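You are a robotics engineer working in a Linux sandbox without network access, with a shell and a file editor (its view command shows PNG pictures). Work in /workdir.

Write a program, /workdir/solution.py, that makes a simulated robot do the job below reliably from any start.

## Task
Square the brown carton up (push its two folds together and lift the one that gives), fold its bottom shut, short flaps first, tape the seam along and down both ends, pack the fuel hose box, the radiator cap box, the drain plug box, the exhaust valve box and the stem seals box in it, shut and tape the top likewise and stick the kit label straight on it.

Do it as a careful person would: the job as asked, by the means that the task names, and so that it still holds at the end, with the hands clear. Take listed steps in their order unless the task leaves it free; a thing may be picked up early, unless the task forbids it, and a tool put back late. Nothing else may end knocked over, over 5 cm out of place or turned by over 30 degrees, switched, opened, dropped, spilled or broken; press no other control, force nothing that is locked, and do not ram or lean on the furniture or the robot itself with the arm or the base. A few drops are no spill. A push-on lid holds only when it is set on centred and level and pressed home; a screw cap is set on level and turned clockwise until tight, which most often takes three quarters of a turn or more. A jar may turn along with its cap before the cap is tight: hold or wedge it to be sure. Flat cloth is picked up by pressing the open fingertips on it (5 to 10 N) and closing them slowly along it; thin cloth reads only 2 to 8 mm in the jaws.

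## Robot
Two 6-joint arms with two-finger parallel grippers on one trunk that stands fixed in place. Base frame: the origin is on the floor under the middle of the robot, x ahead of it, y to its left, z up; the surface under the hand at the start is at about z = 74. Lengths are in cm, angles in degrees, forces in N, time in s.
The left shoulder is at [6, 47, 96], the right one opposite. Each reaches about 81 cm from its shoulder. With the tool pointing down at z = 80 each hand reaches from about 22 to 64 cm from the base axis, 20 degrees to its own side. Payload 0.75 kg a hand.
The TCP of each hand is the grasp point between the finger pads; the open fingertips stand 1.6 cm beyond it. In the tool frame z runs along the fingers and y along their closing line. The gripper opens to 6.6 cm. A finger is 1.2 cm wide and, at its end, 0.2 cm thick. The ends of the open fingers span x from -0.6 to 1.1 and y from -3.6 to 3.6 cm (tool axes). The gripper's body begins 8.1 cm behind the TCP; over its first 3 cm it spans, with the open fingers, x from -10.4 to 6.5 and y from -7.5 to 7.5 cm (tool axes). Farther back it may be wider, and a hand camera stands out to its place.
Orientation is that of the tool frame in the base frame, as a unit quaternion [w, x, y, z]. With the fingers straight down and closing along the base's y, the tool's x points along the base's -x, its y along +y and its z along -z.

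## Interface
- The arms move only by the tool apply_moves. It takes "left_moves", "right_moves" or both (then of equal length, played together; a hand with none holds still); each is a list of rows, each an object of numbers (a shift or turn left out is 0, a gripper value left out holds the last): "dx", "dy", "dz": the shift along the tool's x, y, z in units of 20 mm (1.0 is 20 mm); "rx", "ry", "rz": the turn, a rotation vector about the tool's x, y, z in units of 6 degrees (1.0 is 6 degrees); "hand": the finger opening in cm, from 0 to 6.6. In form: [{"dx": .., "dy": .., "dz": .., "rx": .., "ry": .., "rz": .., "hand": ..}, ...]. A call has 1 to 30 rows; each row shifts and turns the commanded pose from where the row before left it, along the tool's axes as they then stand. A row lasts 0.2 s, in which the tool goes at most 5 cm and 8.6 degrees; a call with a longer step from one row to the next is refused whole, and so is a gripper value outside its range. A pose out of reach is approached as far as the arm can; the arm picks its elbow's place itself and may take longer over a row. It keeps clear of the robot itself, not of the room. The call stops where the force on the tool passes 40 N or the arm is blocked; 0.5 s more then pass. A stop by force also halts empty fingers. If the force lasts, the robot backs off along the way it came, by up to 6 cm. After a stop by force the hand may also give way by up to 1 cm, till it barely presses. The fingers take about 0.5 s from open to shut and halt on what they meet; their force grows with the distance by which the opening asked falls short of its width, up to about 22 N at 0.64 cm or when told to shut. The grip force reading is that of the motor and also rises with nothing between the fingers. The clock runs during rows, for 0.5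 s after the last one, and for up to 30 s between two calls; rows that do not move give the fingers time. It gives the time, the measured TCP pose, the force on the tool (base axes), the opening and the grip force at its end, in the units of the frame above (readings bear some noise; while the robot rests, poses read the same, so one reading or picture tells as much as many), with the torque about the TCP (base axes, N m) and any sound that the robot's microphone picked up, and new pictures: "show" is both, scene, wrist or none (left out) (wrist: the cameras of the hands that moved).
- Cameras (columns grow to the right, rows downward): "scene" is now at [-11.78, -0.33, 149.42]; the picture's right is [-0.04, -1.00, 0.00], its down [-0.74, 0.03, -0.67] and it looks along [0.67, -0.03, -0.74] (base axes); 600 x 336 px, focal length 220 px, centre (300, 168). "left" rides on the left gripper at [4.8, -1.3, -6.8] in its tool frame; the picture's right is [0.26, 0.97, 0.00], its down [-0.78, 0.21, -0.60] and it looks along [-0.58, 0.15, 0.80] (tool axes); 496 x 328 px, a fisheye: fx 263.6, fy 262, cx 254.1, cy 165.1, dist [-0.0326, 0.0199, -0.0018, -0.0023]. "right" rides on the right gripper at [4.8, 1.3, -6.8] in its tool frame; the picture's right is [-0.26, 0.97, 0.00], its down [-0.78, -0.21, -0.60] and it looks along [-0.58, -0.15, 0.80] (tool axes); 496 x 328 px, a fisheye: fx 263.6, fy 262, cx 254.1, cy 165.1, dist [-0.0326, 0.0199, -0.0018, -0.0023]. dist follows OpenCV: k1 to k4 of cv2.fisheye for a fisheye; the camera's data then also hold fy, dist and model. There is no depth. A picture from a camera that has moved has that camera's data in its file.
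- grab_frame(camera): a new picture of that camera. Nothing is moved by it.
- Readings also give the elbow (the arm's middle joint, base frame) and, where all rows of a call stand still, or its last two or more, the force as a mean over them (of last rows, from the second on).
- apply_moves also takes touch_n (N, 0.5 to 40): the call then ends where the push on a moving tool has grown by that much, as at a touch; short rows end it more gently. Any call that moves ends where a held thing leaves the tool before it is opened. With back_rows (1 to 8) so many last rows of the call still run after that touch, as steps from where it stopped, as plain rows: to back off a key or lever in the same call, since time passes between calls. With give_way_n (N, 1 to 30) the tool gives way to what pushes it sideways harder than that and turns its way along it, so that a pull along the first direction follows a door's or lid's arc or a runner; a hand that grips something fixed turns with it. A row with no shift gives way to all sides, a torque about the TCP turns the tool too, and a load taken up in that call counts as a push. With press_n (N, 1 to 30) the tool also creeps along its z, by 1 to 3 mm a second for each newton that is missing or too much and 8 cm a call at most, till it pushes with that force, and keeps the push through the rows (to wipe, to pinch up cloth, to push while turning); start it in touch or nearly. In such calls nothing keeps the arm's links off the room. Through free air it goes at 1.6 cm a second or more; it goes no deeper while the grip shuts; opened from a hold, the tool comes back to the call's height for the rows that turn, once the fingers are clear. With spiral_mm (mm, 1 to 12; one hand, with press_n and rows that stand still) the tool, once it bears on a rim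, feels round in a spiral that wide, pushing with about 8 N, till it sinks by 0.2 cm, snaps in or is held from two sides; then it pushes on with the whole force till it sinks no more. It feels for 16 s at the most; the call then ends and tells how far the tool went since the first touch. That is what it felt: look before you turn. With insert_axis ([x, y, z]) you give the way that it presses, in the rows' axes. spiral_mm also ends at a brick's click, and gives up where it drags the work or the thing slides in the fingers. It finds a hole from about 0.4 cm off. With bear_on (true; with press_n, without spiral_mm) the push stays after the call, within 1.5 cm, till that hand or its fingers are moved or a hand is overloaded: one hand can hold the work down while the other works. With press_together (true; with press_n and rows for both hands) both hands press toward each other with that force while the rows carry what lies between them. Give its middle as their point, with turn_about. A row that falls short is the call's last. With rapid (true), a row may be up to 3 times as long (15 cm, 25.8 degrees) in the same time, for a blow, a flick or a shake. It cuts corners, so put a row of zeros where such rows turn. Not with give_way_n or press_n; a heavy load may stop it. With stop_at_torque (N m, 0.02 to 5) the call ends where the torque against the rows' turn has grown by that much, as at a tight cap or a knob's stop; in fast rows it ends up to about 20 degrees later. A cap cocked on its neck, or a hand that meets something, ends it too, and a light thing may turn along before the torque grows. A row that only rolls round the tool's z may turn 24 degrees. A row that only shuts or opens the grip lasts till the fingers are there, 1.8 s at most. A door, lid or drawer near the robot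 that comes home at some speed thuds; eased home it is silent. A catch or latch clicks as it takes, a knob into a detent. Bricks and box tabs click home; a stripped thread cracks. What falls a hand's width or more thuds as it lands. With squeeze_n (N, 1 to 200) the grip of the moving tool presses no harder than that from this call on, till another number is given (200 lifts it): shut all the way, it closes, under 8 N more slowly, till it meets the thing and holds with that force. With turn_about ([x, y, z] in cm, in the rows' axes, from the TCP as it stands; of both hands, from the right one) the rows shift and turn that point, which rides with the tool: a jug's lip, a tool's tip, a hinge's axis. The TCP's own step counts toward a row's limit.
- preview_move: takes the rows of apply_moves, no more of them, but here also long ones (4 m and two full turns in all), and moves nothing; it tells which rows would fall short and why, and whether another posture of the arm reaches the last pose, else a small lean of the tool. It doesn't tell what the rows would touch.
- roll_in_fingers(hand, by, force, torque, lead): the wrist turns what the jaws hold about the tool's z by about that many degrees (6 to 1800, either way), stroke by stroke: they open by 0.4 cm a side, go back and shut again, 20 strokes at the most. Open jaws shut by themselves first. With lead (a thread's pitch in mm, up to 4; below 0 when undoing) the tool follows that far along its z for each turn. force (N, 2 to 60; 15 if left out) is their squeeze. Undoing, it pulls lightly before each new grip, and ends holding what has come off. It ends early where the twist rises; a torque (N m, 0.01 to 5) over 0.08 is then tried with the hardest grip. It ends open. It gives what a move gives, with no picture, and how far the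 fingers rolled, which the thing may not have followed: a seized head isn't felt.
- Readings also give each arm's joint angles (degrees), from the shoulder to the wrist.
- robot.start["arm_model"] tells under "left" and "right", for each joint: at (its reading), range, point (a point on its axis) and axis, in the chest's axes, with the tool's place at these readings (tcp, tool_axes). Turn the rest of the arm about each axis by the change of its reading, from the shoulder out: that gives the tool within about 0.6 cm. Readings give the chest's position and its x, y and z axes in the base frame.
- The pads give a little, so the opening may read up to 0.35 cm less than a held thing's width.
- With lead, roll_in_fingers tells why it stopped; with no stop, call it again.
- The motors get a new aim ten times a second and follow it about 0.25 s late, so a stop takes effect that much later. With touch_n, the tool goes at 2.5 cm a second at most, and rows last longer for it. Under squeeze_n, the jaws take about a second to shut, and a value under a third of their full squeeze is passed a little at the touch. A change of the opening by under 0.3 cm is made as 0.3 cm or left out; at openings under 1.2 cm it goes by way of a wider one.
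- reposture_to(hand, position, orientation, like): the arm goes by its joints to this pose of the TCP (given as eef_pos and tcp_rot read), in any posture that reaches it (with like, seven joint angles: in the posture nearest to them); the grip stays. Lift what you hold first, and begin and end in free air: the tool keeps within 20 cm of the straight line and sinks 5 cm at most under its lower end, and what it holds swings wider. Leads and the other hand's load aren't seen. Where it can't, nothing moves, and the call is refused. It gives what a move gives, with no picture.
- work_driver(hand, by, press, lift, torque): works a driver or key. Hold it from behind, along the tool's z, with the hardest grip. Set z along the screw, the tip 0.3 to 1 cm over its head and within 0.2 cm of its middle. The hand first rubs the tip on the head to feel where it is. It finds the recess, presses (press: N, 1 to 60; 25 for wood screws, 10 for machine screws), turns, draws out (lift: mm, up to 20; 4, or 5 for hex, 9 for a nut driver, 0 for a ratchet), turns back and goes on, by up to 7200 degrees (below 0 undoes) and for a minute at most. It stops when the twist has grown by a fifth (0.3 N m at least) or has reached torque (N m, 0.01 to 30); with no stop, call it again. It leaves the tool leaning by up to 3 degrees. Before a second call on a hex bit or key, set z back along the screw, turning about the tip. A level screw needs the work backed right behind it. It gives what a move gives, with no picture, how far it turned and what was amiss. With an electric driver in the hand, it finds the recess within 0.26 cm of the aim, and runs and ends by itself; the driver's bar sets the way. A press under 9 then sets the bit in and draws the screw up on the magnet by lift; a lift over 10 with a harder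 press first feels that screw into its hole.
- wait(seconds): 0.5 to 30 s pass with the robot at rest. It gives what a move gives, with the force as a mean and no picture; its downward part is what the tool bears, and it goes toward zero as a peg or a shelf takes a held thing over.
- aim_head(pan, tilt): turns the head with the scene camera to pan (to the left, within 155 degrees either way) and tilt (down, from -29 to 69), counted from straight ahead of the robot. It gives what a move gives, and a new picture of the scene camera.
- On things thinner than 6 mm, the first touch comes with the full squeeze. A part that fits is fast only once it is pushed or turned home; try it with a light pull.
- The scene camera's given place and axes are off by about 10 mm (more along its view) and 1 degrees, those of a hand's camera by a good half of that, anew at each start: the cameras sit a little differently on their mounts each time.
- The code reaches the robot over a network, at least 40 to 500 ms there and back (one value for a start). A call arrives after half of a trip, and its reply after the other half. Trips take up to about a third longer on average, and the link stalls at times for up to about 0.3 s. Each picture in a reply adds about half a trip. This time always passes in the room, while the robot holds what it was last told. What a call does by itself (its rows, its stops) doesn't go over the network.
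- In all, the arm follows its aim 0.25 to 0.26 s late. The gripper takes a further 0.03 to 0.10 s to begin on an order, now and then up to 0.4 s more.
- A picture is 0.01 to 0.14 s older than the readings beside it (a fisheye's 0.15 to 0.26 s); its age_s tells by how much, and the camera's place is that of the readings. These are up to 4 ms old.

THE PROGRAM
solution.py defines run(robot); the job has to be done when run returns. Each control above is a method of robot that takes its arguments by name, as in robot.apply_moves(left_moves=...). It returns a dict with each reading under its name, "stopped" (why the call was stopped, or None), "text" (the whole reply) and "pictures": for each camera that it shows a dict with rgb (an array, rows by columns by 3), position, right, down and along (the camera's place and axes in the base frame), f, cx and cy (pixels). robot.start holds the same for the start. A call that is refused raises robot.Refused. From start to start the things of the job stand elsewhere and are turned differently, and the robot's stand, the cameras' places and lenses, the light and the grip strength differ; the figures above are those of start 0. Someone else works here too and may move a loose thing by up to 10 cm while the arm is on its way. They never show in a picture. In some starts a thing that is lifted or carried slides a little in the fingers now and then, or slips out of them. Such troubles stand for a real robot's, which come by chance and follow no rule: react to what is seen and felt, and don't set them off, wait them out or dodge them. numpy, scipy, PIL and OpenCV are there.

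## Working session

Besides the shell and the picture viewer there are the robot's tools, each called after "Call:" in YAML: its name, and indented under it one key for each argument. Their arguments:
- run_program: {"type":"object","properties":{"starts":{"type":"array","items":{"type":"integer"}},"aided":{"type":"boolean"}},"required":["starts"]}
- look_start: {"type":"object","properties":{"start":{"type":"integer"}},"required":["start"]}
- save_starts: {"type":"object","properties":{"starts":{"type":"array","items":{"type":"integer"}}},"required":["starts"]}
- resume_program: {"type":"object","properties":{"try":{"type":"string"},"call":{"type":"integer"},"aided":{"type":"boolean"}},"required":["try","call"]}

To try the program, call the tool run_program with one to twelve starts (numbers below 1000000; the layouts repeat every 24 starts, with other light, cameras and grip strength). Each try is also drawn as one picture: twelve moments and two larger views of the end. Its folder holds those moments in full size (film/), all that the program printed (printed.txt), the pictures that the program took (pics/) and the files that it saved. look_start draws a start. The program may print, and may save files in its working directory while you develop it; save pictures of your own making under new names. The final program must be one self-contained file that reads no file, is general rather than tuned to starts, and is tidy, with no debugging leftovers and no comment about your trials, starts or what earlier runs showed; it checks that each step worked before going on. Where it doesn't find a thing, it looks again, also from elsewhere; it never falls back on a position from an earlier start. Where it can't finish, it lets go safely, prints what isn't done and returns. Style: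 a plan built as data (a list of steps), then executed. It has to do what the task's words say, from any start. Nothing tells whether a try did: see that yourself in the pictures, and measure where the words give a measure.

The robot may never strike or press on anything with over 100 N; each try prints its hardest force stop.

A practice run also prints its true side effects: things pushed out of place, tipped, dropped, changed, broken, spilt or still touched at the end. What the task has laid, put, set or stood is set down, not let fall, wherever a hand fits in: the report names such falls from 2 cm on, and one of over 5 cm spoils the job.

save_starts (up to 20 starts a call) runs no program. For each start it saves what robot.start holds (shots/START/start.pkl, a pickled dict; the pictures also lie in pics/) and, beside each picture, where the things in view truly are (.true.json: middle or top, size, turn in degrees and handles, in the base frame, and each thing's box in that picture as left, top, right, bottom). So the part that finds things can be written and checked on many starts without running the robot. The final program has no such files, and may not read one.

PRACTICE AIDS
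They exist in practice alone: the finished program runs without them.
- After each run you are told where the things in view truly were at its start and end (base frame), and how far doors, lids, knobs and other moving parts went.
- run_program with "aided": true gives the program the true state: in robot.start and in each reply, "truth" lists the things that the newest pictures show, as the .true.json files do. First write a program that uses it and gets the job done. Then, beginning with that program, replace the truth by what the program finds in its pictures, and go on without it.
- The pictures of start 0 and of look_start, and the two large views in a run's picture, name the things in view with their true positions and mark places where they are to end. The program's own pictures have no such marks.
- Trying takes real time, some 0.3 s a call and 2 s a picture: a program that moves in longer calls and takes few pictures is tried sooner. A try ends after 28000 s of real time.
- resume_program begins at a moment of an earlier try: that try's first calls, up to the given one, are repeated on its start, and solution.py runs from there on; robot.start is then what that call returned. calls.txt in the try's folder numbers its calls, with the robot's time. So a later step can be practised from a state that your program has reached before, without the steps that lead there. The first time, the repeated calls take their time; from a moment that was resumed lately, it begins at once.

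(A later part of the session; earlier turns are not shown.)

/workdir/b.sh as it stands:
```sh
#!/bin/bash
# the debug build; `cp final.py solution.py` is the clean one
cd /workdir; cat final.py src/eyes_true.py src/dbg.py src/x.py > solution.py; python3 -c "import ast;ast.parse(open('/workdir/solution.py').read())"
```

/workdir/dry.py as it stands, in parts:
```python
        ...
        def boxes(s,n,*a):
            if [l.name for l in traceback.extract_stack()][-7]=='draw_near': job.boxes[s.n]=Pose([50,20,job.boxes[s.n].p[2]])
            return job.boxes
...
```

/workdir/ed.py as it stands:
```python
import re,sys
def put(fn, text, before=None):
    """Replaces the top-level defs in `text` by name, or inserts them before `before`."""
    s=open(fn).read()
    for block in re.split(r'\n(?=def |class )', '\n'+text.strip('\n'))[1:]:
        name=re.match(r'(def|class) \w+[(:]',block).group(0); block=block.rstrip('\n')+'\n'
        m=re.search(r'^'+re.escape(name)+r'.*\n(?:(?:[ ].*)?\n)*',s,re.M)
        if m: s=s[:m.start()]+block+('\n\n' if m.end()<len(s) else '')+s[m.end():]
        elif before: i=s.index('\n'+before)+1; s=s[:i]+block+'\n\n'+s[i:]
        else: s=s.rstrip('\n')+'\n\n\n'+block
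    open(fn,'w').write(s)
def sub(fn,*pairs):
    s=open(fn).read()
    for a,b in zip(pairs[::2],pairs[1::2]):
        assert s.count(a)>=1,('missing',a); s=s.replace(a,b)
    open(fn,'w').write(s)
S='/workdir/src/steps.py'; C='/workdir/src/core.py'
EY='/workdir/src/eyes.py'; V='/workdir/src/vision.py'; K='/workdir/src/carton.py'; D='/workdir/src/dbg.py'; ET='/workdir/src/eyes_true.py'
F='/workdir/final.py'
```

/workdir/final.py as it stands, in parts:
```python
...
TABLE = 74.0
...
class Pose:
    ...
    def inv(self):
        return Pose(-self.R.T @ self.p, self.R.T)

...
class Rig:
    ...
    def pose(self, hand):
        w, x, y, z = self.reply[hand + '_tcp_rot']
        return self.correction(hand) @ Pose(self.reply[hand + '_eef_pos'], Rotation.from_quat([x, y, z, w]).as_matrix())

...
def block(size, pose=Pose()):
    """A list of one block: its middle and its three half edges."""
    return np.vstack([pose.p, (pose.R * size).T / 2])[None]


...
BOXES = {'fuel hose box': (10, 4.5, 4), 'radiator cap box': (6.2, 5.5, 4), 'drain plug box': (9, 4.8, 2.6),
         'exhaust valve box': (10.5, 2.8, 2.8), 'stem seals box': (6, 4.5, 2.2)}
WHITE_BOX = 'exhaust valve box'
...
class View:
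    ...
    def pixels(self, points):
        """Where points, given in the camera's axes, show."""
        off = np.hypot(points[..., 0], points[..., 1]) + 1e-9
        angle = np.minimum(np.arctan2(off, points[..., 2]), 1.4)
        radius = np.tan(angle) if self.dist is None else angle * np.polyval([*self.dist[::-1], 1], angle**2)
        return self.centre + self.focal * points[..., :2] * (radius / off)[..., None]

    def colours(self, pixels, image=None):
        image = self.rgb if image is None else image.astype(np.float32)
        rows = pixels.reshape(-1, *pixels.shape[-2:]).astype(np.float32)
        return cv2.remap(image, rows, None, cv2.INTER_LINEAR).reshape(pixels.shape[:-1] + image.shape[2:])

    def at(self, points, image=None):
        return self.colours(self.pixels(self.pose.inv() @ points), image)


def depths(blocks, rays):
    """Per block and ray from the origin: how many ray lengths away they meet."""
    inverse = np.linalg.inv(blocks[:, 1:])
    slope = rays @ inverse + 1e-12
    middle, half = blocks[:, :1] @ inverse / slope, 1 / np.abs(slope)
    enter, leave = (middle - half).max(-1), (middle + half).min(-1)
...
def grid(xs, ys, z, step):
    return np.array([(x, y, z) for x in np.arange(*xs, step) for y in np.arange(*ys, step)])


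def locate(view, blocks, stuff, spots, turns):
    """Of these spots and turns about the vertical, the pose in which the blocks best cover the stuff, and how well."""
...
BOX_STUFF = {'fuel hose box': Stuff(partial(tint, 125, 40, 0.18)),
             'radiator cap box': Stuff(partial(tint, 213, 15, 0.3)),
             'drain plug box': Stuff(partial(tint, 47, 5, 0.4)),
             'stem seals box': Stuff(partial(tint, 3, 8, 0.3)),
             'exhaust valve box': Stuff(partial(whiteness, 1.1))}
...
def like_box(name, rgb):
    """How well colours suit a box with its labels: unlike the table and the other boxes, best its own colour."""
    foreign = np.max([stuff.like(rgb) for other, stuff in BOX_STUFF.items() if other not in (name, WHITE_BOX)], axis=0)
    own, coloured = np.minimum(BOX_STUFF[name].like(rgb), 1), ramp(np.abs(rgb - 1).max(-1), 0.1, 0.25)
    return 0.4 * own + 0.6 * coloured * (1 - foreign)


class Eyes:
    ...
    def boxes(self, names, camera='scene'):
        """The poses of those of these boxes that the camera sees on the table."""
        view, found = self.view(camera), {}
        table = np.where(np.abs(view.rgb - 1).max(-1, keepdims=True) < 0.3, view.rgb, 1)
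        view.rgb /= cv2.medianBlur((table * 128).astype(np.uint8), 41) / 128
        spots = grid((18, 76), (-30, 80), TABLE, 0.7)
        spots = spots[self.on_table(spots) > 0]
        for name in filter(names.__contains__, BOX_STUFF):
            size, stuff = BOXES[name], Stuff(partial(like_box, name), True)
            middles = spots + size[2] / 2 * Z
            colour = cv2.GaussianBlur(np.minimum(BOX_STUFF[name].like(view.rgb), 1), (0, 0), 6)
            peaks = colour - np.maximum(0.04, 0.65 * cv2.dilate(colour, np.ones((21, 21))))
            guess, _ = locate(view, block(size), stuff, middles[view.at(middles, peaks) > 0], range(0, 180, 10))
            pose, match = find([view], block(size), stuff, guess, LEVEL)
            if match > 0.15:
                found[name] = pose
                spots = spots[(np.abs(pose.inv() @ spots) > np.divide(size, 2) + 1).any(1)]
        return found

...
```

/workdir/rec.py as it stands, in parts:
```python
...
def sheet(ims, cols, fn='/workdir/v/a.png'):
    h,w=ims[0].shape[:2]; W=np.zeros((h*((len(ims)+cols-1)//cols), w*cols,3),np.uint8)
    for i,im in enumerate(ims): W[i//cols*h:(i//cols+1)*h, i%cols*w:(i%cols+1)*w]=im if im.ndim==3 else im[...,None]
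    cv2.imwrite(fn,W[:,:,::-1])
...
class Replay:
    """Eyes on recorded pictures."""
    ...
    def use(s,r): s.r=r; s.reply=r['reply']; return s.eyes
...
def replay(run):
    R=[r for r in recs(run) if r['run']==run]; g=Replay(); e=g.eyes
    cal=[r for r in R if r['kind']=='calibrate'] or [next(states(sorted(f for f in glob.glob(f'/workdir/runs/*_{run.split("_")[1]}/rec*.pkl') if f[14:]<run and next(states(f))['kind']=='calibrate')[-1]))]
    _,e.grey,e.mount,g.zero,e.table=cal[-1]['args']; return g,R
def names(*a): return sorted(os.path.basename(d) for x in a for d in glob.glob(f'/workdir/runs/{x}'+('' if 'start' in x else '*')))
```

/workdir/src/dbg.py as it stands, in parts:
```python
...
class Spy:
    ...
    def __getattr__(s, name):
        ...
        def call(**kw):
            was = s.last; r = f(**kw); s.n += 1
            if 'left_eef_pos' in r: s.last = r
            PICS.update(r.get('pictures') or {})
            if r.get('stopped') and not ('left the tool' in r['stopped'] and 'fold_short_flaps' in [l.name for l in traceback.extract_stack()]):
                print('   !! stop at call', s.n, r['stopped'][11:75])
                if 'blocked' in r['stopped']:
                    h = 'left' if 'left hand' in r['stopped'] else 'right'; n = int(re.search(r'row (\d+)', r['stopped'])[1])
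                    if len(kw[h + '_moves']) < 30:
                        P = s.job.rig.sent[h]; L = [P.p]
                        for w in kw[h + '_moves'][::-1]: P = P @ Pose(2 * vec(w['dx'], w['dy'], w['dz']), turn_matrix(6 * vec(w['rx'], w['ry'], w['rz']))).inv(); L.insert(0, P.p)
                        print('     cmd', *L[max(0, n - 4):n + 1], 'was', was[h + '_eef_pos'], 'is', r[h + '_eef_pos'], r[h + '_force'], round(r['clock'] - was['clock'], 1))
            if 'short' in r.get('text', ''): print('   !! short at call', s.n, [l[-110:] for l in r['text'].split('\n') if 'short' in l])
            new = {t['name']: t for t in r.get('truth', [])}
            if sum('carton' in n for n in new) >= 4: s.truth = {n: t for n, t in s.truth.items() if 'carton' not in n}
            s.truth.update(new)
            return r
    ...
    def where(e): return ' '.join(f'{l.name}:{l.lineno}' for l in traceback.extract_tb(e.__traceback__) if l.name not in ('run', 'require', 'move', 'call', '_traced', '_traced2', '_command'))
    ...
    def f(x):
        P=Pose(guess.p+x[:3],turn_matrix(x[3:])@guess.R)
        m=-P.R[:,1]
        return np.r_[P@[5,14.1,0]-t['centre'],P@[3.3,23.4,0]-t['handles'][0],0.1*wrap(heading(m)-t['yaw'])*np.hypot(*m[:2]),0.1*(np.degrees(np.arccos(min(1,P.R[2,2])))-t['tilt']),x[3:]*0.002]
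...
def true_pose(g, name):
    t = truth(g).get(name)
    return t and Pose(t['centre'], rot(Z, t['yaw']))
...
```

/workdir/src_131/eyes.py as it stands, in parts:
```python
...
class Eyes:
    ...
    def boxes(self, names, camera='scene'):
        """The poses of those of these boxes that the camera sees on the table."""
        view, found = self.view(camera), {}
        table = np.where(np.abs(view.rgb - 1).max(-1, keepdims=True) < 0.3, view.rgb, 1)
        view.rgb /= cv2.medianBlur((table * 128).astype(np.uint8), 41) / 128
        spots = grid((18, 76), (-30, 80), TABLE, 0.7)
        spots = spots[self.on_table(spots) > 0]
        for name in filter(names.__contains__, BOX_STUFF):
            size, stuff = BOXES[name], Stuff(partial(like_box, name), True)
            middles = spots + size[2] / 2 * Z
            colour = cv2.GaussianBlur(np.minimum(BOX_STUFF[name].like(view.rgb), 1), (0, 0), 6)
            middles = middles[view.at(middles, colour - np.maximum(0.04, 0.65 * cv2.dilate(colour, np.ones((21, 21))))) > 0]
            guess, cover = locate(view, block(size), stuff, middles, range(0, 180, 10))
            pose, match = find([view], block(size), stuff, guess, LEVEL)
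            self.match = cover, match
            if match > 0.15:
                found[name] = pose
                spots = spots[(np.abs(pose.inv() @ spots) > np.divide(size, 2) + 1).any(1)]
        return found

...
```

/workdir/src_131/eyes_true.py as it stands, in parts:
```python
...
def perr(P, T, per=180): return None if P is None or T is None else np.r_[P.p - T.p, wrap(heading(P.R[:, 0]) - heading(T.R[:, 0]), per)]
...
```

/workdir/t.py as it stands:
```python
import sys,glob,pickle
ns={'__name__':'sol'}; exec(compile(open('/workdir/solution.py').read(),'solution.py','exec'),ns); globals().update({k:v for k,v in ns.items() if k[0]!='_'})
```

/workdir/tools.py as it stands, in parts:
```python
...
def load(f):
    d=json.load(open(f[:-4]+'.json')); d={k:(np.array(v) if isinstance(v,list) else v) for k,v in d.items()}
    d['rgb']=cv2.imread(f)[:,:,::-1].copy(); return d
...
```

View /workdir/v/a.png

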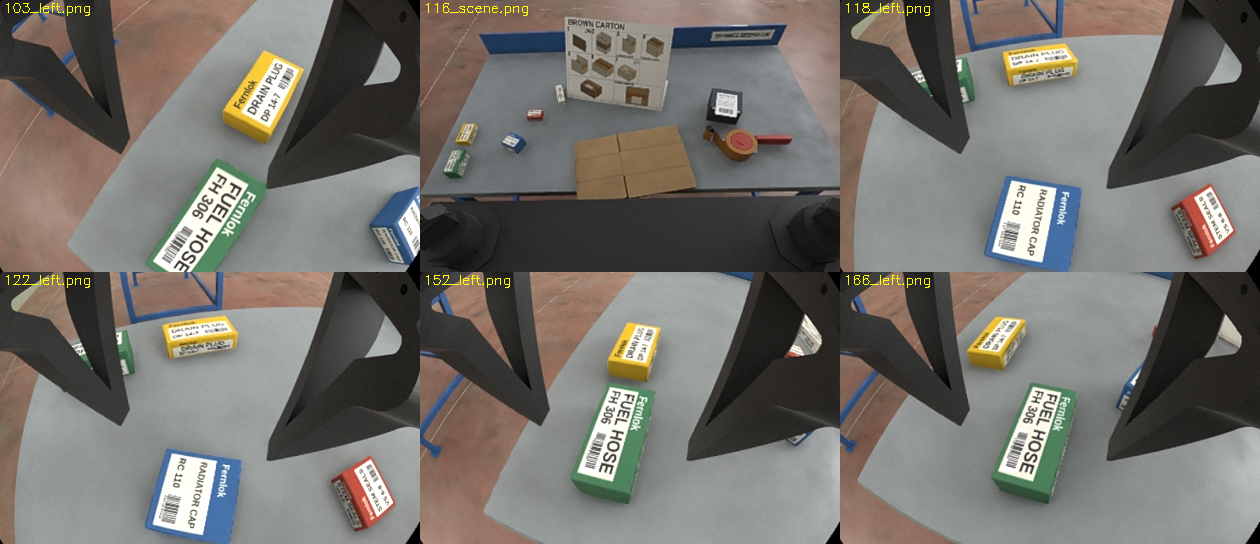

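```bash
cd /workdir && ./b.sh && cat > tw.py <<'EOF'
from rec import *
import json
def loose(run,n,cam='scene'):
    p=json.load(open(f'runs/{run}/pics/{n}_{cam}.json')); p['rgb']=cv2.imread(f'runs/{run}/pics/{n}_{cam}.png')[:,:,::-1]; return p
def loose_eyes(run,n0):
    g=Replay(); e=g.eyes; g.use(dict(pics={'scene':loose(run,n0)},reply=None)); v=e.view()
    rgb=v.at(grid((30,60),(-35,50),TABLE,2)); plain=rgb[np.ptp(rgb,axis=1)<0.24*rgb.max(1)]; e.grey['scene']=np.median(plain[plain[:,1]>0.6*np.percentile(plain[:,1],85)],axis=0)
    spots=grid((10,80),(-50,90),TABLE,1); rgb=e.view().at(spots).reshape(70,140,3)
    grey=ndimage.binary_opening((np.ptp(rgb,axis=-1)<0.08*rgb.max(-1))&(rgb.min(-1)>0.7),iterations=2); e.table=ConvexHull(spots[grey.ravel(),:2]).equations
    return g
if __name__=='__main__':
    g=loose_eyes('134_start5004','047'); e=g.use(dict(pics={'scene':loose('134_start5004','116')},reply=None))
    print({k:v.p for k,v in e.boxes(list(BOXES)).items()})
    view=e.view(); a=view.rgb.copy(); table=np.where(np.abs(view.rgb-1).max(-1,keepdims=True)<0.3,view.rgb,1); m=cv2.medianBlur((table*128).astype(np.uint8),41)/128; view.rgb/=m
    ims=[a*150,view.rgb*150,BOX_STUFF[WHITE_BOX].like(view.rgb)*255,like_box(WHITE_BOX,view.rgb)*255]
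    sheet([cv2.resize(np.clip(i,0,255).astype(np.uint8)[60:190,120:300],None,fx=3,fy=3,interpolation=cv2.INTER_NEAREST) for i in ims],2)
EOF
python3 tw.py; cat tb.py | head -30; ls runs/*/rec0.pkl | wc -l
```

```text
{'fuel hose box': array([35.6, 61.6, 76. ]), 'radiator cap box': array([44.5, 43.9, 76. ]), 'drain plug box': array([49.5, 63.6, 75.3]), 'stem seals box': array([59.6, 39.2, 75.1]), 'exhaust valve box': array([38.9, 65.4, 75.4])}
from rec import *
import time
for run in names(*sys.argv[1:]):
    old=run<'083'; g,R=(old_replay if old else replay)(run); E=[]; t0=time.time()
    for r in R:
        e=g.use(r); g.truth=r['truth']
        if old: e.table=np.array([[0,1,-60.],[1,0,-68]])
        if r['kind']=='boxes':
            N=r['arg'] if old else r['args'][0]; f=e.boxes(N) or {}
            for n in N:
                d=perr(f.get(n),true_pose(g,n))
                if d is None or (abs(d)>[1.2,1.2,1,8]).any(): print(run,r['n'],n,d)
                else: E.append(d)
    if E: print(run,len(E),np.mean(E,0),np.std(E,0),round(time.time()-t0))
57
```

View /workdir/v/a.png

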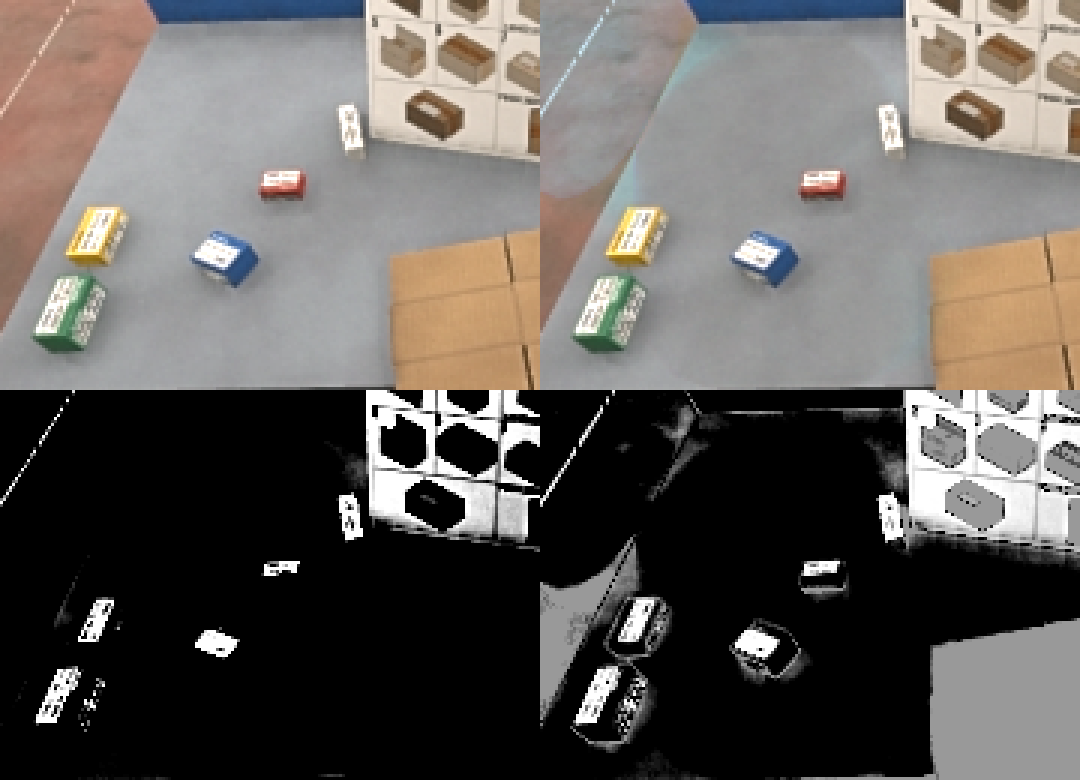

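```bash
cd /workdir && python3 - <<'EOF'
from ed import *
sub(F,"""            peaks = colour - np.maximum(0.04, 0.65 * cv2.dilate(colour, np.ones((21, 21))))
""","""            peaks = colour - np.maximum(0.04, 0.65 * (name != WHITE_BOX) * cv2.dilate(colour, np.ones((21, 21))))
""","""                found[name] = pose
""","""                found[name] = pose
                view.paint_out(block(np.add(size, 0.4), pose))
""","grid((18, 76), (-30, 80), TABLE, 0.7)","grid((18, 80), (-30, 80), TABLE, 0.7)",
"""        return self.colours(self.pixels(self.pose.inv() @ points), image)
""","""        return self.colours(self.pixels(self.pose.inv() @ points), image)

    def paint_out(self, blocks):
        \"\"\"Covers the blocks with the table's grey.\"\"\"
        for corners in np.array(list(product([1], *3 * [(-1, 1)]))) @ blocks:
            hull = cv2.convexHull(self.pixels(self.pose.inv() @ corners).round().astype(np.int32))
            cv2.fillConvexPoly(self.rgb, hull, (1, 1, 1))
""")
EOF
./b.sh; cat > tb2.py <<'EOF'
from tw import *
import t,time
LOG=[]; _loc=t.ns['locate']; _find=t.ns['find']
def loc(*a): r=_loc(*a); LOG.append([r[1]]); return r
def fnd(*a): r=_find(*a); LOG[-1]+=[r[1],r[0]]; return r
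t.ns['locate']=loc; t.ns['find']=fnd
g=loose_eyes('134_start5004','047')
for n in ('116','140'):
    e=g.use(dict(pics={'scene':loose('134_start5004',n)},reply=None)); print(e.boxes(list(BOXES))[WHITE_BOX].p,LOG[-1][:2])
T={n:[] for n in BOXES}; Fa={n:[] for n in BOXES}
for run in names(*sys.argv[1:]):
    try: g,R=replay(run)
    except Exception: continue
    for r in R:
        e=g.use(r); g.truth=r['truth']
        if r['kind']!='boxes' or 'scene' not in r['pics']: continue
        N=[n for n in BOX_STUFF if n in r['args'][0]]; LOG.clear(); f=e.boxes(N)
        for n,l in zip(N,LOG):
            d=perr(f.get(n),true_pose(g,n))
            if d is None or (abs(d)>[1.3,1.3,1,12]).any(): print(run,r['n'],n,d,np.round(l[:2],2))
            else: T[n].append(l[:2])
        v0=e.view
        for n in (WHITE_BOX, N[r['n']%len(N)]):
            if n not in f: continue
            def v(c='scene'):
                w=v0(c); m=w.rgb.copy(); w.paint_out(block(np.add(BOXES[n],1.2),f[n])); mask=(w.rgb!=m).any(-1); ring=ndimage.binary_dilation(mask,iterations=6)&~mask; w.rgb[mask]=np.median(m[ring],0); return w
            e.view=v; LOG.clear(); e.boxes(N); l=LOG[N.index(n)]; Fa[n].append([*l[:2],*l[2].p[:2]]); del e.view
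np.set_printoptions(precision=2)
for n in BOXES:
    a=np.array(T[n]); b=np.array(Fa[n]); print(n,len(a),'true cover',np.percentile(a[:,0],[0,2,10,50]),'match',np.percentile(a[:,1],[0,2,10,50]),'\n   false',len(b),np.percentile(b[:,0],[50,90,100]),np.percentile(b[:,1],[50,90,100]),b[b[:,0].argmax()])
EOF
time python3 tb2.py 118 119 123 126 131 2>&1 | tail -30
```

```text
126_start2021 39 fuel hose box [-2.4 -1.5 -0.  -0.5] [0.4 0.2]
126_start2021 54 fuel hose box [-2.4 -1.5 -0.  -0.4] [0.3 0.2]
126_start2021 67 fuel hose box [-2.4 -1.5 -0.  -0.6] [0.4 0.2]
126_start2021 82 fuel hose box [ 0.5 -1.4 -0.  -0.9] [0.5 0.4]
126_start2022 67 exhaust valve box [ 1.5 -0.3 -0.  -1.3] [0.6 0.6]
126_start2022 80 exhaust valve box [ 1.5 -0.3 -0.  -1.2] [0.6 0.6]
126_start2022 93 exhaust valve box [ 1.5 -0.3 -0.  -1.2] [0.6 0.6]
126_start2032 113 radiator cap box [ 0.5 -0.9 -0.  88.4] [0.5 0.4]
126_start2039 123 radiator cap box [ -0.4  -0.3  -0.  -88.2] [0.5 0.5]
131_start2027 39 stem seals box [  0.9  -0.1  -0.  -87.2] [0.6 0.4]
131_start2027 67 fuel hose box [  1.2  -0.8   0.  -20.6] [0.4 0.2]
131_start2027 74 fuel hose box [  1.7  -0.    0.  -19.7] [0.4 0.3]
131_start2030 67 radiator cap box [-0.9 -0.1 -0.  89.9] [0.7 0.6]
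131_start2030 80 radiator cap box [ -0.8  -0.1  -0.  -80.7] [0.7 0.6]
131_start2030 336 radiator cap box [-0.9 -0.1 -0.  89.9] [0.7 0.6]
131_start2030 356 radiator cap box [ -0.8  -0.1  -0.  -80.8] [0.6 0.6]
131_start2063 106 fuel hose box [-0.2 -1.4  0.  -9.8] [0.3 0.2]
131_start2063 106 radiator cap box [-0.7 -0.2  0.  83.2] [0.5 0.5]
131_start2063 121 fuel hose box [ -0.3  -1.4   0.  -11.2] [0.3 0.2]
131_start2063 121 radiator cap box [-0.3 -0.2  0.  88.7] [0.6 0.5]
fuel hose box 188 true cover [0.29 0.3  0.33 0.5 ] match [0.22 0.25 0.29 0.45] 
   false 26 [-1. -1. -1.] [0. 0. 0.] [-1.  0.  0.  0.]
radiator cap box 177 true cover [0.37 0.38 0.49 0.59] match [0.3  0.31 0.42 0.55] 
   false 35 [-1. -1. -1.] [0. 0. 0.] [-1.  0.  0.  0.]
drain plug box 198 true cover [0.33 0.41 0.46 0.62] match [0.3  0.33 0.39 0.56] 
   false 33 [-1.    0.31  0.33] [0.   0.13 0.19] [ 0.33  0.13 36.89 18.35]
exhaust valve box 180 true cover [0.43 0.45 0.5  0.6 ] match [0.43 0.44 0.48 0.55] 
   false 255 [0.31 0.39 0.45] [0.29 0.37 0.41] [ 0.45  0.36 76.65 27.63]
stem seals box 199 true cover [0.47 0.47 0.57 0.71] match [0.41 0.43 0.52 0.66] 
   false 61 [0.09 0.16 0.23] [0.04 0.09 0.2 ] [  0.23   0.2   37.52 -30.41]
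real	6m0.145s
user	5m56.354s
sys	0m2.251s
```

```bash
cd /workdir && cat > tb3.py <<'EOF'
exec(open('tb2.py').read().split('T={n')[0])
for run in names('131_start2027','126_start2020','131_start2063'):
    g,R=replay(run)
    for r in [r for r in R if r['kind']=='box' and len(r['args'])==2][:5]:
        e=g.use(r); g.truth=r['truth']; LOG.clear(); t0=time.time(); f=e.boxes(list(BOXES),'left'); P=true_pose(g,WHITE_BOX); v=e.view('left')
        print(run[-4:],r['n'],'px',v.pixels(v.pose.inv()@P.p).round(),'d',round(np.linalg.norm(P.p-v.pose.p)),perr(f.get(WHITE_BOX),P),np.round(LOG[-1][:2],2).tolist(),[round(float(np.abs(perr(f[n],true_pose(g,n))[:2]).max()),1) for n in f],round(time.time()-t0))
EOF
python3 tb3.py 2>&1 | tail -30
```

```text
[71.6 30.6 75.4] [np.float32(0.56495386), np.float64(0.5710530432884344)]
[71.6 30.6 75.4] [np.float32(0.56993526), np.float64(0.5724033914986171)]
2020 43 px [244. 109.] d 18 None [0.35, 0.15] [39.7] 1
2020 56 px [437. 275.] d 50 [ 42.8 -38.3  -0.   15.2] [0.26, 0.32] [0.8, 0.7, 3.1, 0.7, 42.8] 1
2020 69 px [  87. -148.] d 39 [ 18.1 -40.7  -0.  -62.7] [0.41, 0.41] [40.7] 1
2020 82 px [ 392. -161.] d 41 [ 17.8 -40.6  -0.  -62.9] [0.45, 0.62] [40.6] 1
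2020 301 px [ 330. -112.] d 19 None [0.13, 0.06] [2.1, 3.0] 0
2027 43 px [295. 238.] d 30 [ 0.5  0.  -0.  -0.2] [0.48, 0.49] [0.5] 1
2027 56 px [136. 153.] d 23 [ -0.4   8.5  -0.  -71.1] [0.28, 0.36] [8.5] 0
2027 69 px [249.  61.] d 19 [ 0.2 -0.1 -0.2  0.1] [0.31, 0.47] [0.2] 1
2027 76 px [260. 102.] d 19 [ 0.2 -0.5 -0.   0.9] [0.38, 0.5] [3.1, 0.5] 1
2027 335 px [448. 223.] d 37 None [0.31, 0.03] [1.5, 2.4, 1.3] 1
2063 43 px [-45. 106.] d 38 [-21.4  26.1  -0.  -72.4] [0.25, 0.46] [2.0, 26.1] 1
2063 56 px [252. 112.] d 18 [-0.2 -0.  -0.1  0.1] [0.52, 0.42] [0.2] 0
2063 69 px [248.  99.] d 18 [ 0.2 -1.8 -0.  -0.2] [0.35, 0.22] [1.8] 0
2063 82 px [ 436. -139.] d 37 None [0.29, 0.06] [2.3] 1
2063 95 px [478. 204.] d 43 [-0.4 -0.9 -0.  -0.2] [0.36, 0.36] [2.7, 0.9] 1
```

```bash
cd /workdir && python3 - <<'EOF'
from ed import *
sub(F,"grid((18, 80), (-30, 80), TABLE, 0.7)","grid((18, 80), (-24, 80), TABLE, 0.7)","guess, _ = locate(view, block(size), stuff,","guess, cover = locate(view, block(size), stuff,",
"            if match > 0.15:\n","            if match > 0.15 and (name != WHITE_BOX or match + cover > 0.8):\n")
EOF
grep -A1 "left the tool" runs/1[0-3]*/printed.txt | grep -v '^--' | sed 's/runs.//; s/.printed.txt//; s/: the held thing.*//; s/  */ /g; s/!! stop at//' | cut -c1-100 | paste - - | sed 's/\t[0-9]*_start[0-9]*-/ | /' | cut -c1-130; grep -n "" runs/134_start5000/calls.txt | sed -n 165,190p | cut -d: -f2 | tr '\n' ';'
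```

```text
100_start1:  call 315 row 3 (left hand) |  T: p [35. -5.4 79.2] yaw 143 tilt 0 sq 88 B[r91 b90] T[r-29 b-27] 
102_start1:  call 518 row 11 (right hand) |   call 522 row 9 (right hand): the force on the tool passed its limit at 49
107_start1:  call 177 row 1 (left hand) |  T: p [35.4 -4.8 87.6] yaw 142 tilt 180 sq 88 B[r108 l108] T[] 
107_start1:  call 360 row 5 (left hand) |  pack:1397 l e [-0.1 -0. -0. ] F [-1 -1 -1] w0.0 heard: thud 
107_start6:  call 178 row 2 (right hand)	107_start6:  call 179 ft hand)
107_start6- T: p [35.7 -4.9 87.6] yaw 144 tilt 180 sq 88 B[r112 l111] T[] 	107_start6:  call 462 row 2 (right hand)
107_start6- T: p [35.5 -4.7 79.2] yaw 141 tilt 0 sq 88 B[r90 l90] T[f-28 r96 b-28 l58] 	107_start7:  call 165 row 2 (right hand)
107_start7- T: p [36.4 -5.1 87.6] yaw 142 tilt 180 sq 88 B[r109 l109] T[] 	108_start1:  call 507 row 6 (right hand)
108_start1- lay_gun_down:1332 r e [0. 0. 0.] F [ 0 0 -1] w0.0 heard: thud 	108_start5:  call 59 row 3 (left hand)
108_start5-TROUBLE make_room:1034 take_box:957 the held thing slipped out	108_start5:  call 506 row 3 (left hand)
108_start5-TROUBLE pack:1421 take_box:957 the held thing slipped out	109_start7:  call 456 row 8 (right hand)
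109_start7-TROUBLE take_gun:1279 the held thing slipped out	112_start0:  call 94 row 7 (left hand)
112_start0-TROUBLE make_room:1069 set_box_down:1002 the held thing slipped out	112_start0:  call 291 row 7 (right hand)
112_start0- unwind:311 r e [-0. -0. -0.] F [0 1 0] w0.0 heard: thud 	112_start0:  call 341 row 4 (left hand)
112_start0-TROUBLE roll_over:1460 the top flap was missed	112_start1:  call 346 row 3 (left hand)
112_start1-TROUBLE pack:1504 the held thing slipped out	112_start3:  call 355 row 3 (left hand)
112_start3-TROUBLE pack:1503 take_box:991 the held thing slipped out	112_start4:  call 480 row 9 (right hand)
112_start4-TROUBLE take_gun:1282 the held thing slipped out	112_start5:  call 48 row 1 (left hand)
112_start5-TROUBLE make_room:1069 set_box_down:1003 lower:329 press:321 the held thing slipped out	118_start12:  call 413 row 4 (l
118_start12-TROUBLE pack:1554 the held thing slipped out	119_start21:  call 312 row 3 (left hand)
119_start21-TROUBLE pack:1555 take_box:1007 the held thing slipped out	119_start22:  call 467 row 15 (right hand)
119_start22-TROUBLE take_gun:1334 the held thing slipped out	123_start0:  call 72 row 3 (left hand)
123_start0-TROUBLE make_room:1124 take_box:1047 the held thing slipped out	123_start1:  call 60 row 6 (left hand)
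123_start1-TROUBLE make_room:1125 set_box_down:1058 the held thing slipped out	123_start15:  call 106 row 9 (left hand)
123_start15-TROUBLE make_room:1125 set_box_down:1058 the held thing slipped out	123_start15:  call 127 row 3 (left hand)
123_start15-TROUBLE make_room:1124 take_box:1047 the held thing slipped out	126_start2032:  call 610 row 8 (right hand)
126_start2032-TROUBLE take_gun:1403 the held thing slipped out	126_start2032:  call 722 row 7 (right hand)
126_start2032-TROUBLE take_gun:1403 the held thing slipped out	126_start2039:  call 60 row 3 (left hand)
126_start2039-TROUBLE make_room:1144 take_box:1067 the held thing slipped out	131_start2027:  call 558 row 11 (right hand)
131_start2027-TROUBLE lay_gun_down:1555 the held thing slipped out	131_start2030:  call 343 row 1 (left hand)
131_start2030-TROUBLE pack:1649 the held thing slipped out	
165 375.7 s apply_moves;166 377.9 s apply_moves;167 380.3 s apply_moves;168 380.5 s grab_frame;169 387.7 s apply_moves;170 390.4 s apply_moves;171 391.6 s apply_moves;172 391.9 s grab_frame;173 399.4 s apply_moves;174 401.8 s apply_moves;175 402.9 s apply_moves;176 404.1 s apply_moves;177 408.0 s apply_moves;178 408.3 s grab_frame;179 416.7 s apply_moves;180 417.0 s grab_frame;181 419.3 s apply_moves;182 420.8 s apply_moves;183 425.6 s apply_moves;184 432.4 s apply_moves;185 434.9 s apply_moves;186 435.8 s reposture_to;187 436.8 s reposture_to;188 437.8 s reposture_to;189 438.7 s reposture_to;190 439.9 s apply_moves;
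```

```bash
cd /workdir && ls && wc -l final.py && ./b.sh && ./dry.py 131 2>&1 | tail -n 15 | cut -c1-200
```

```text
at.py
b.sh
design.py
dry.py
e.py
ed.py
film.sh
final.py
ik1.py
last.sh
lay.py
lay2.py
lay3.py
lg.sh
mont.py
old
pic.sh
pics
pm.py
rec.py
runs
shots
show.sh
sid.py
sid2.py
solution.py
src
src_108
src_112
src_116
src_125
src_131
start0
sum.sh
t.py
t1.py
t2.py
t3.py
tb.py
tb2.py
tb3.py
tc.py
tc2.sh
tcal.py
tf.py
tg.py
tg2.py
tg3.py
tg4.py
tg5.py
tg6.py
tg7.py
tg8.py
th.py
tidy.py
tidy2.py
tidy3.py
tk.py
tl.py
tl2.py
tm.py
tn.py
tools.py
treg.py
ts.py
tt.py
tv.py
tw.py
v
zoom.py
2040 final.py
3 true_up 2 left true_up:1380 [72.0, 27.0, 61.0, -8.0, 90.0, 173.0]
dry ok _start2027 1028 39216.873 149
dry ok _start2030 1042 37502.126 140
3 true_up 2 left true_up:1380 [71.0, 14.0, 81.0, -11.0, 82.0, 173.0]
dry ok _start2056 1099 40819.169 149
dry ok _start2063 1104 41110.566 140
```

```bash
cd /workdir && grep -n "^def \|^class \|^    def \|^# ---\|^PLAN" final.py | cut -c1-140
```

```text
26:class Trouble(Exception):
30:class Slip(Trouble):
34:def require(fact, complaint):
39:def both(value):
43:def through(stages):
48:# ---------------------------------------------------------------- geometry
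50:def vec(*v):
54:def unit(v):
59:def sin(deg):
63:def cos(deg):
67:def heading(v):
72:def wrap(deg, period=360):
76:def rot(axis, deg):
80:def turn_vector(R):
84:def turn_matrix(v):
88:def frame(z, x=None, y=None):
97:class Pose:
100:    def __init__(self, p=(0, 0, 0), R=np.eye(3)):
103:    def __matmul__(self, other):
108:    def __add__(self, shift):
111:    def inv(self):
114:    def back(self, distance):
117:    def turned(self, axis, deg, about=None):
122:    def toward(self, other, share):
126:    def gap(self, other):
131:def near(a, b, shift, turn):
135:def straight(start, goal):
140:def level(pose):
145:def outside(points, pose, size):
151:# ---------------------------------------------------------------- the arms
165:def tip_at(point, R):
170:def leaning(toward, tilt, camera=-1):
175:def joints_for(hand, pose, like=None):
196:def pose_for(hand, q):
205:def within_reach(hand, pose):
215:def swing(hand, start, goal, steps=12):
223:def joint_room(q):
228:def sag_and_friction(hand, q, load):
241:def lifting_steps(hand, a, b):
249:def in_step(paths, shift, turn, loaded=()):
264:class Rig:
267:    def __init__(self, robot):
276:    def rebase(self):
284:    def correction(self, hand):
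288:    def pose(self, hand):
292:    def joints(self, hand):
295:    def opening(self, hand):
298:    def lag(self, hand):
302:    def anchor(self, hand, pose, like=None):
311:    def _command(self, hand, track):
325:    def move(self, paths, speed=15.0, spin=35.0, grip=None, rest=0, **options):
363:    def swing_to(self, hand, goal, *further, **options):
367:    def escape(self, hand, pose):
375:    def unwind(self, hand, pose):
386:    def press(self, poses, depth, limit, strain):
396:    def lower(self, hand, pose, doubt):
405:    def _row(step, opening):
409:    def grip(self, openings, **options):
413:# ---------------------------------------------------------------- the shapes of the things
415:def block(size, pose=Pose()):
420:def drum(radius, height, pose):
426:def placed(pose, blocks):
449:class Carton:
452:    def __init__(self, pose, square=90.0, flaps=None):
456:    def wall(self, name):
464:    def flap(self, name, end):
471:    def blocks(self):
484:    def end(self):
489:    def stands(self):
492:    def upper(self, kind):
496:    def long_wall(self, hand):
500:    def folded(self, angles):
504:    def varied(self, values):
512:    def carried(self, motion):
522:def lying(ground, square):
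528:def footing(carton):
533:def deck(carton):
538:def on_flap(hand, kind, angle, radius, off=0.5):
545:# ---------------------------------------------------------------- fitting shapes to pictures
547:def ramp(value, low, high):
551:def tint(hue, width, strength, rgb):
559:def whiteness(level, rgb):
563:def darkness(rgb):
571:class View:
574:    def __init__(self, picture, pose, grey=1):
580:    def pixels(self, points):
587:    def colours(self, pixels, image=None):
592:    def at(self, points, image=None):
595:    def paint_out(self, blocks):
602:def depths(blocks, rays):
611:class Outline:
614:    def __init__(self, view, blocks):
639:    def points(self, blocks):
642:    def shifts(self, blocks, camera):
646:    def edges(self, stuff, radius):
661:    def support(self, stuff):
671:def fit(views, shape, spread, stuff, radii=(4, 3, 2, 1.5, 1, 1), cameras=None):
698:def nudge(values):
703:def slid(values):
708:def find(views, blocks, stuff, guess, spread, radii=(2, 1.5, 1, 1)):
714:def best(options):
719:def grid(xs, ys, z, step):
723:def locate(view, blocks, stuff, spots, turns):
737:# ---------------------------------------------------------------- seeing the things
750:def box_shape(name):
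756:def like_box(name, rgb):
763:class Eyes:
766:    def __init__(self, rig):
772:    def view(self, camera='scene'):
779:    def calibrate(self, shots):
812:    def carton(self, guesses):
844:    def slid_carton(self, carton):
851:    def boxes(self, names, camera='scene'):
871:    def box(self, name, guess, shaded=False):
879:    def shows_inside(self, name, top):
884:    def gun(self):
894:    def near_gun(self, guess):
899:    def held_gun(self, hold):
909:    def label(self):
916:    def near_label(self, guess):
921:    def laid_label(self, guess):
928:    def taped(self, camera, top, start, end):
938:    def on_table(self, points):
943:# ---------------------------------------------------------------- looking over the table
952:class Job:
955:    def __init__(self, robot):
967:    def turn_head(self, gaze):
970:    def glance(self, look):
980:    def search(self, what, look):
985:    def missing_boxes(self):
1001:    def see_boxes(self):
1005:    def see_gun(self):
1008:    def see_label(self):
1011:    def see_carton(self):
1017:    def approach(self, poses, **options):
1027:def survey(job):
1054:def choose_site(gun, label):
1060:def choose_bench(gun, label):
1070:# ---------------------------------------------------------------- handling the boxes
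1076:def rim(name):
1083:def other_boxes(job, name):
1087:def stretch(pose):
1092:def elbow_room(pose):
1098:def box_grip(job, name):
1115:def park_left_hand(rig):
1120:def look_for_boxes(job):
1125:def hover(job, name, pose):
1137:def draw_near(job, name):
1142:    def ease(way):
1157:def take_box(job, name):
1179:def set_box_down(job, at):
1187:def free_spot(job, name, grip, border):
1202:def make_room(job):
1219:# ---------------------------------------------------------------- squaring the carton up
1226:def on_flat(ground, height):
1232:def slide_flat(job):
1250:def pushing_fold(tilt, angle):
1256:def astride_fold(tilt, angle):
1264:def at_folds(at_fold, ground, angle, push, nearer=0):
1272:def break_open(job):
1302:def back_hinge(carton):
1307:def on_back_flap(swivel, hinge, rise, pitch):
1312:def holds_card(rig, hand):
1316:def stand_up(job):
1323:    def over_flap(carton):
1339:def flap_grips(top, angle, skew=0.0):
1349:def take_short_flaps(job):
1353:    def grips(carton, back=0):
1364:def let_go(rig):
1369:def true_up(job):
1385:def at_long_walls(top, depth):
1391:def turn_for_taping(job):
1413:# ---------------------------------------------------------------- folding the flaps
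1415:def folding_short(hand, angle, off=0.3):
1422:def creasing_short(hand):
1427:def breaking_short(hand, angle, off):
1433:def break_short_creases(job):
1440:    def hands(top, angle, off=0):
1449:def stay_folded(carton, creased):
1453:def fold_short_flaps(job, creasing):
1472:def folding_long(hand, angle, off=0.5):
1480:def push_long_flaps(job, hands, x):
1495:def holding_short(inside, z):
1501:def fold_long_top_flaps(job):
1513:def astride_seam(y, z):
1518:def hold_seam(job):
1529:# ---------------------------------------------------------------- taping
1536:def gun_grip(pitch):
1541:def rolling(top, point, lean):
1546:def beside_carton(job):
1551:def holds_gun(rig):
1555:def take_gun(job):
1579:def sight_gun(job):
1587:def sight_roller(job, point, inward):
1596:def carry_gun(job, *stages):
1602:def brace(job, shift):
1607:def hold_beside_seam(job, y=-6, tilt=45):
1618:def stroke(job, way, inward, lean, strain, lead=0):
1625:    def gun(point, depth):
1630:    def miss(point):
1658:def tape_far_end(job):
1669:def tape_along_seam(job):
1676:def tape_near_end(job):
1689:def tear_tape_off(job):
1698:def lay_gun_down(job):
1711:def gun_is_home(job):
1716:def put_gun_back(job):
1727:def is_taped(job):
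1741:def check_tape(job):
1746:# ---------------------------------------------------------------- turning over and packing
1756:def quarters(carton):
1761:def roll_over(job, quarter):
1790:def spreading(hand, kind, angle, off):
1797:def spread_flaps(job, kind):
1801:    def hands(top, angle, off=0):
1816:def pack(job, name):
1842:def is_packed(name, job):
1856:# ---------------------------------------------------------------- the label
1862:def label_grip(pitch):
1867:def over_feeder(label):
1871:def take_label(job):
1890:def lay_label(job):
1917:def is_labelled(job):
1921:def see_laid_label(job):
1927:def press_label(job):
1940:# ---------------------------------------------------------------- after a trouble
1942:def back_off(rig, hand):
1949:def withdraw(job):
1980:def give_up(job):
1994:# ---------------------------------------------------------------- the plan
2000:PLAN = [
2017:def carry_out(job, part):
2034:def run(robot):
```

```bash
cd /workdir && cp final.py solution.py && python3 -c "import solution"
```

```text
(no output)
```

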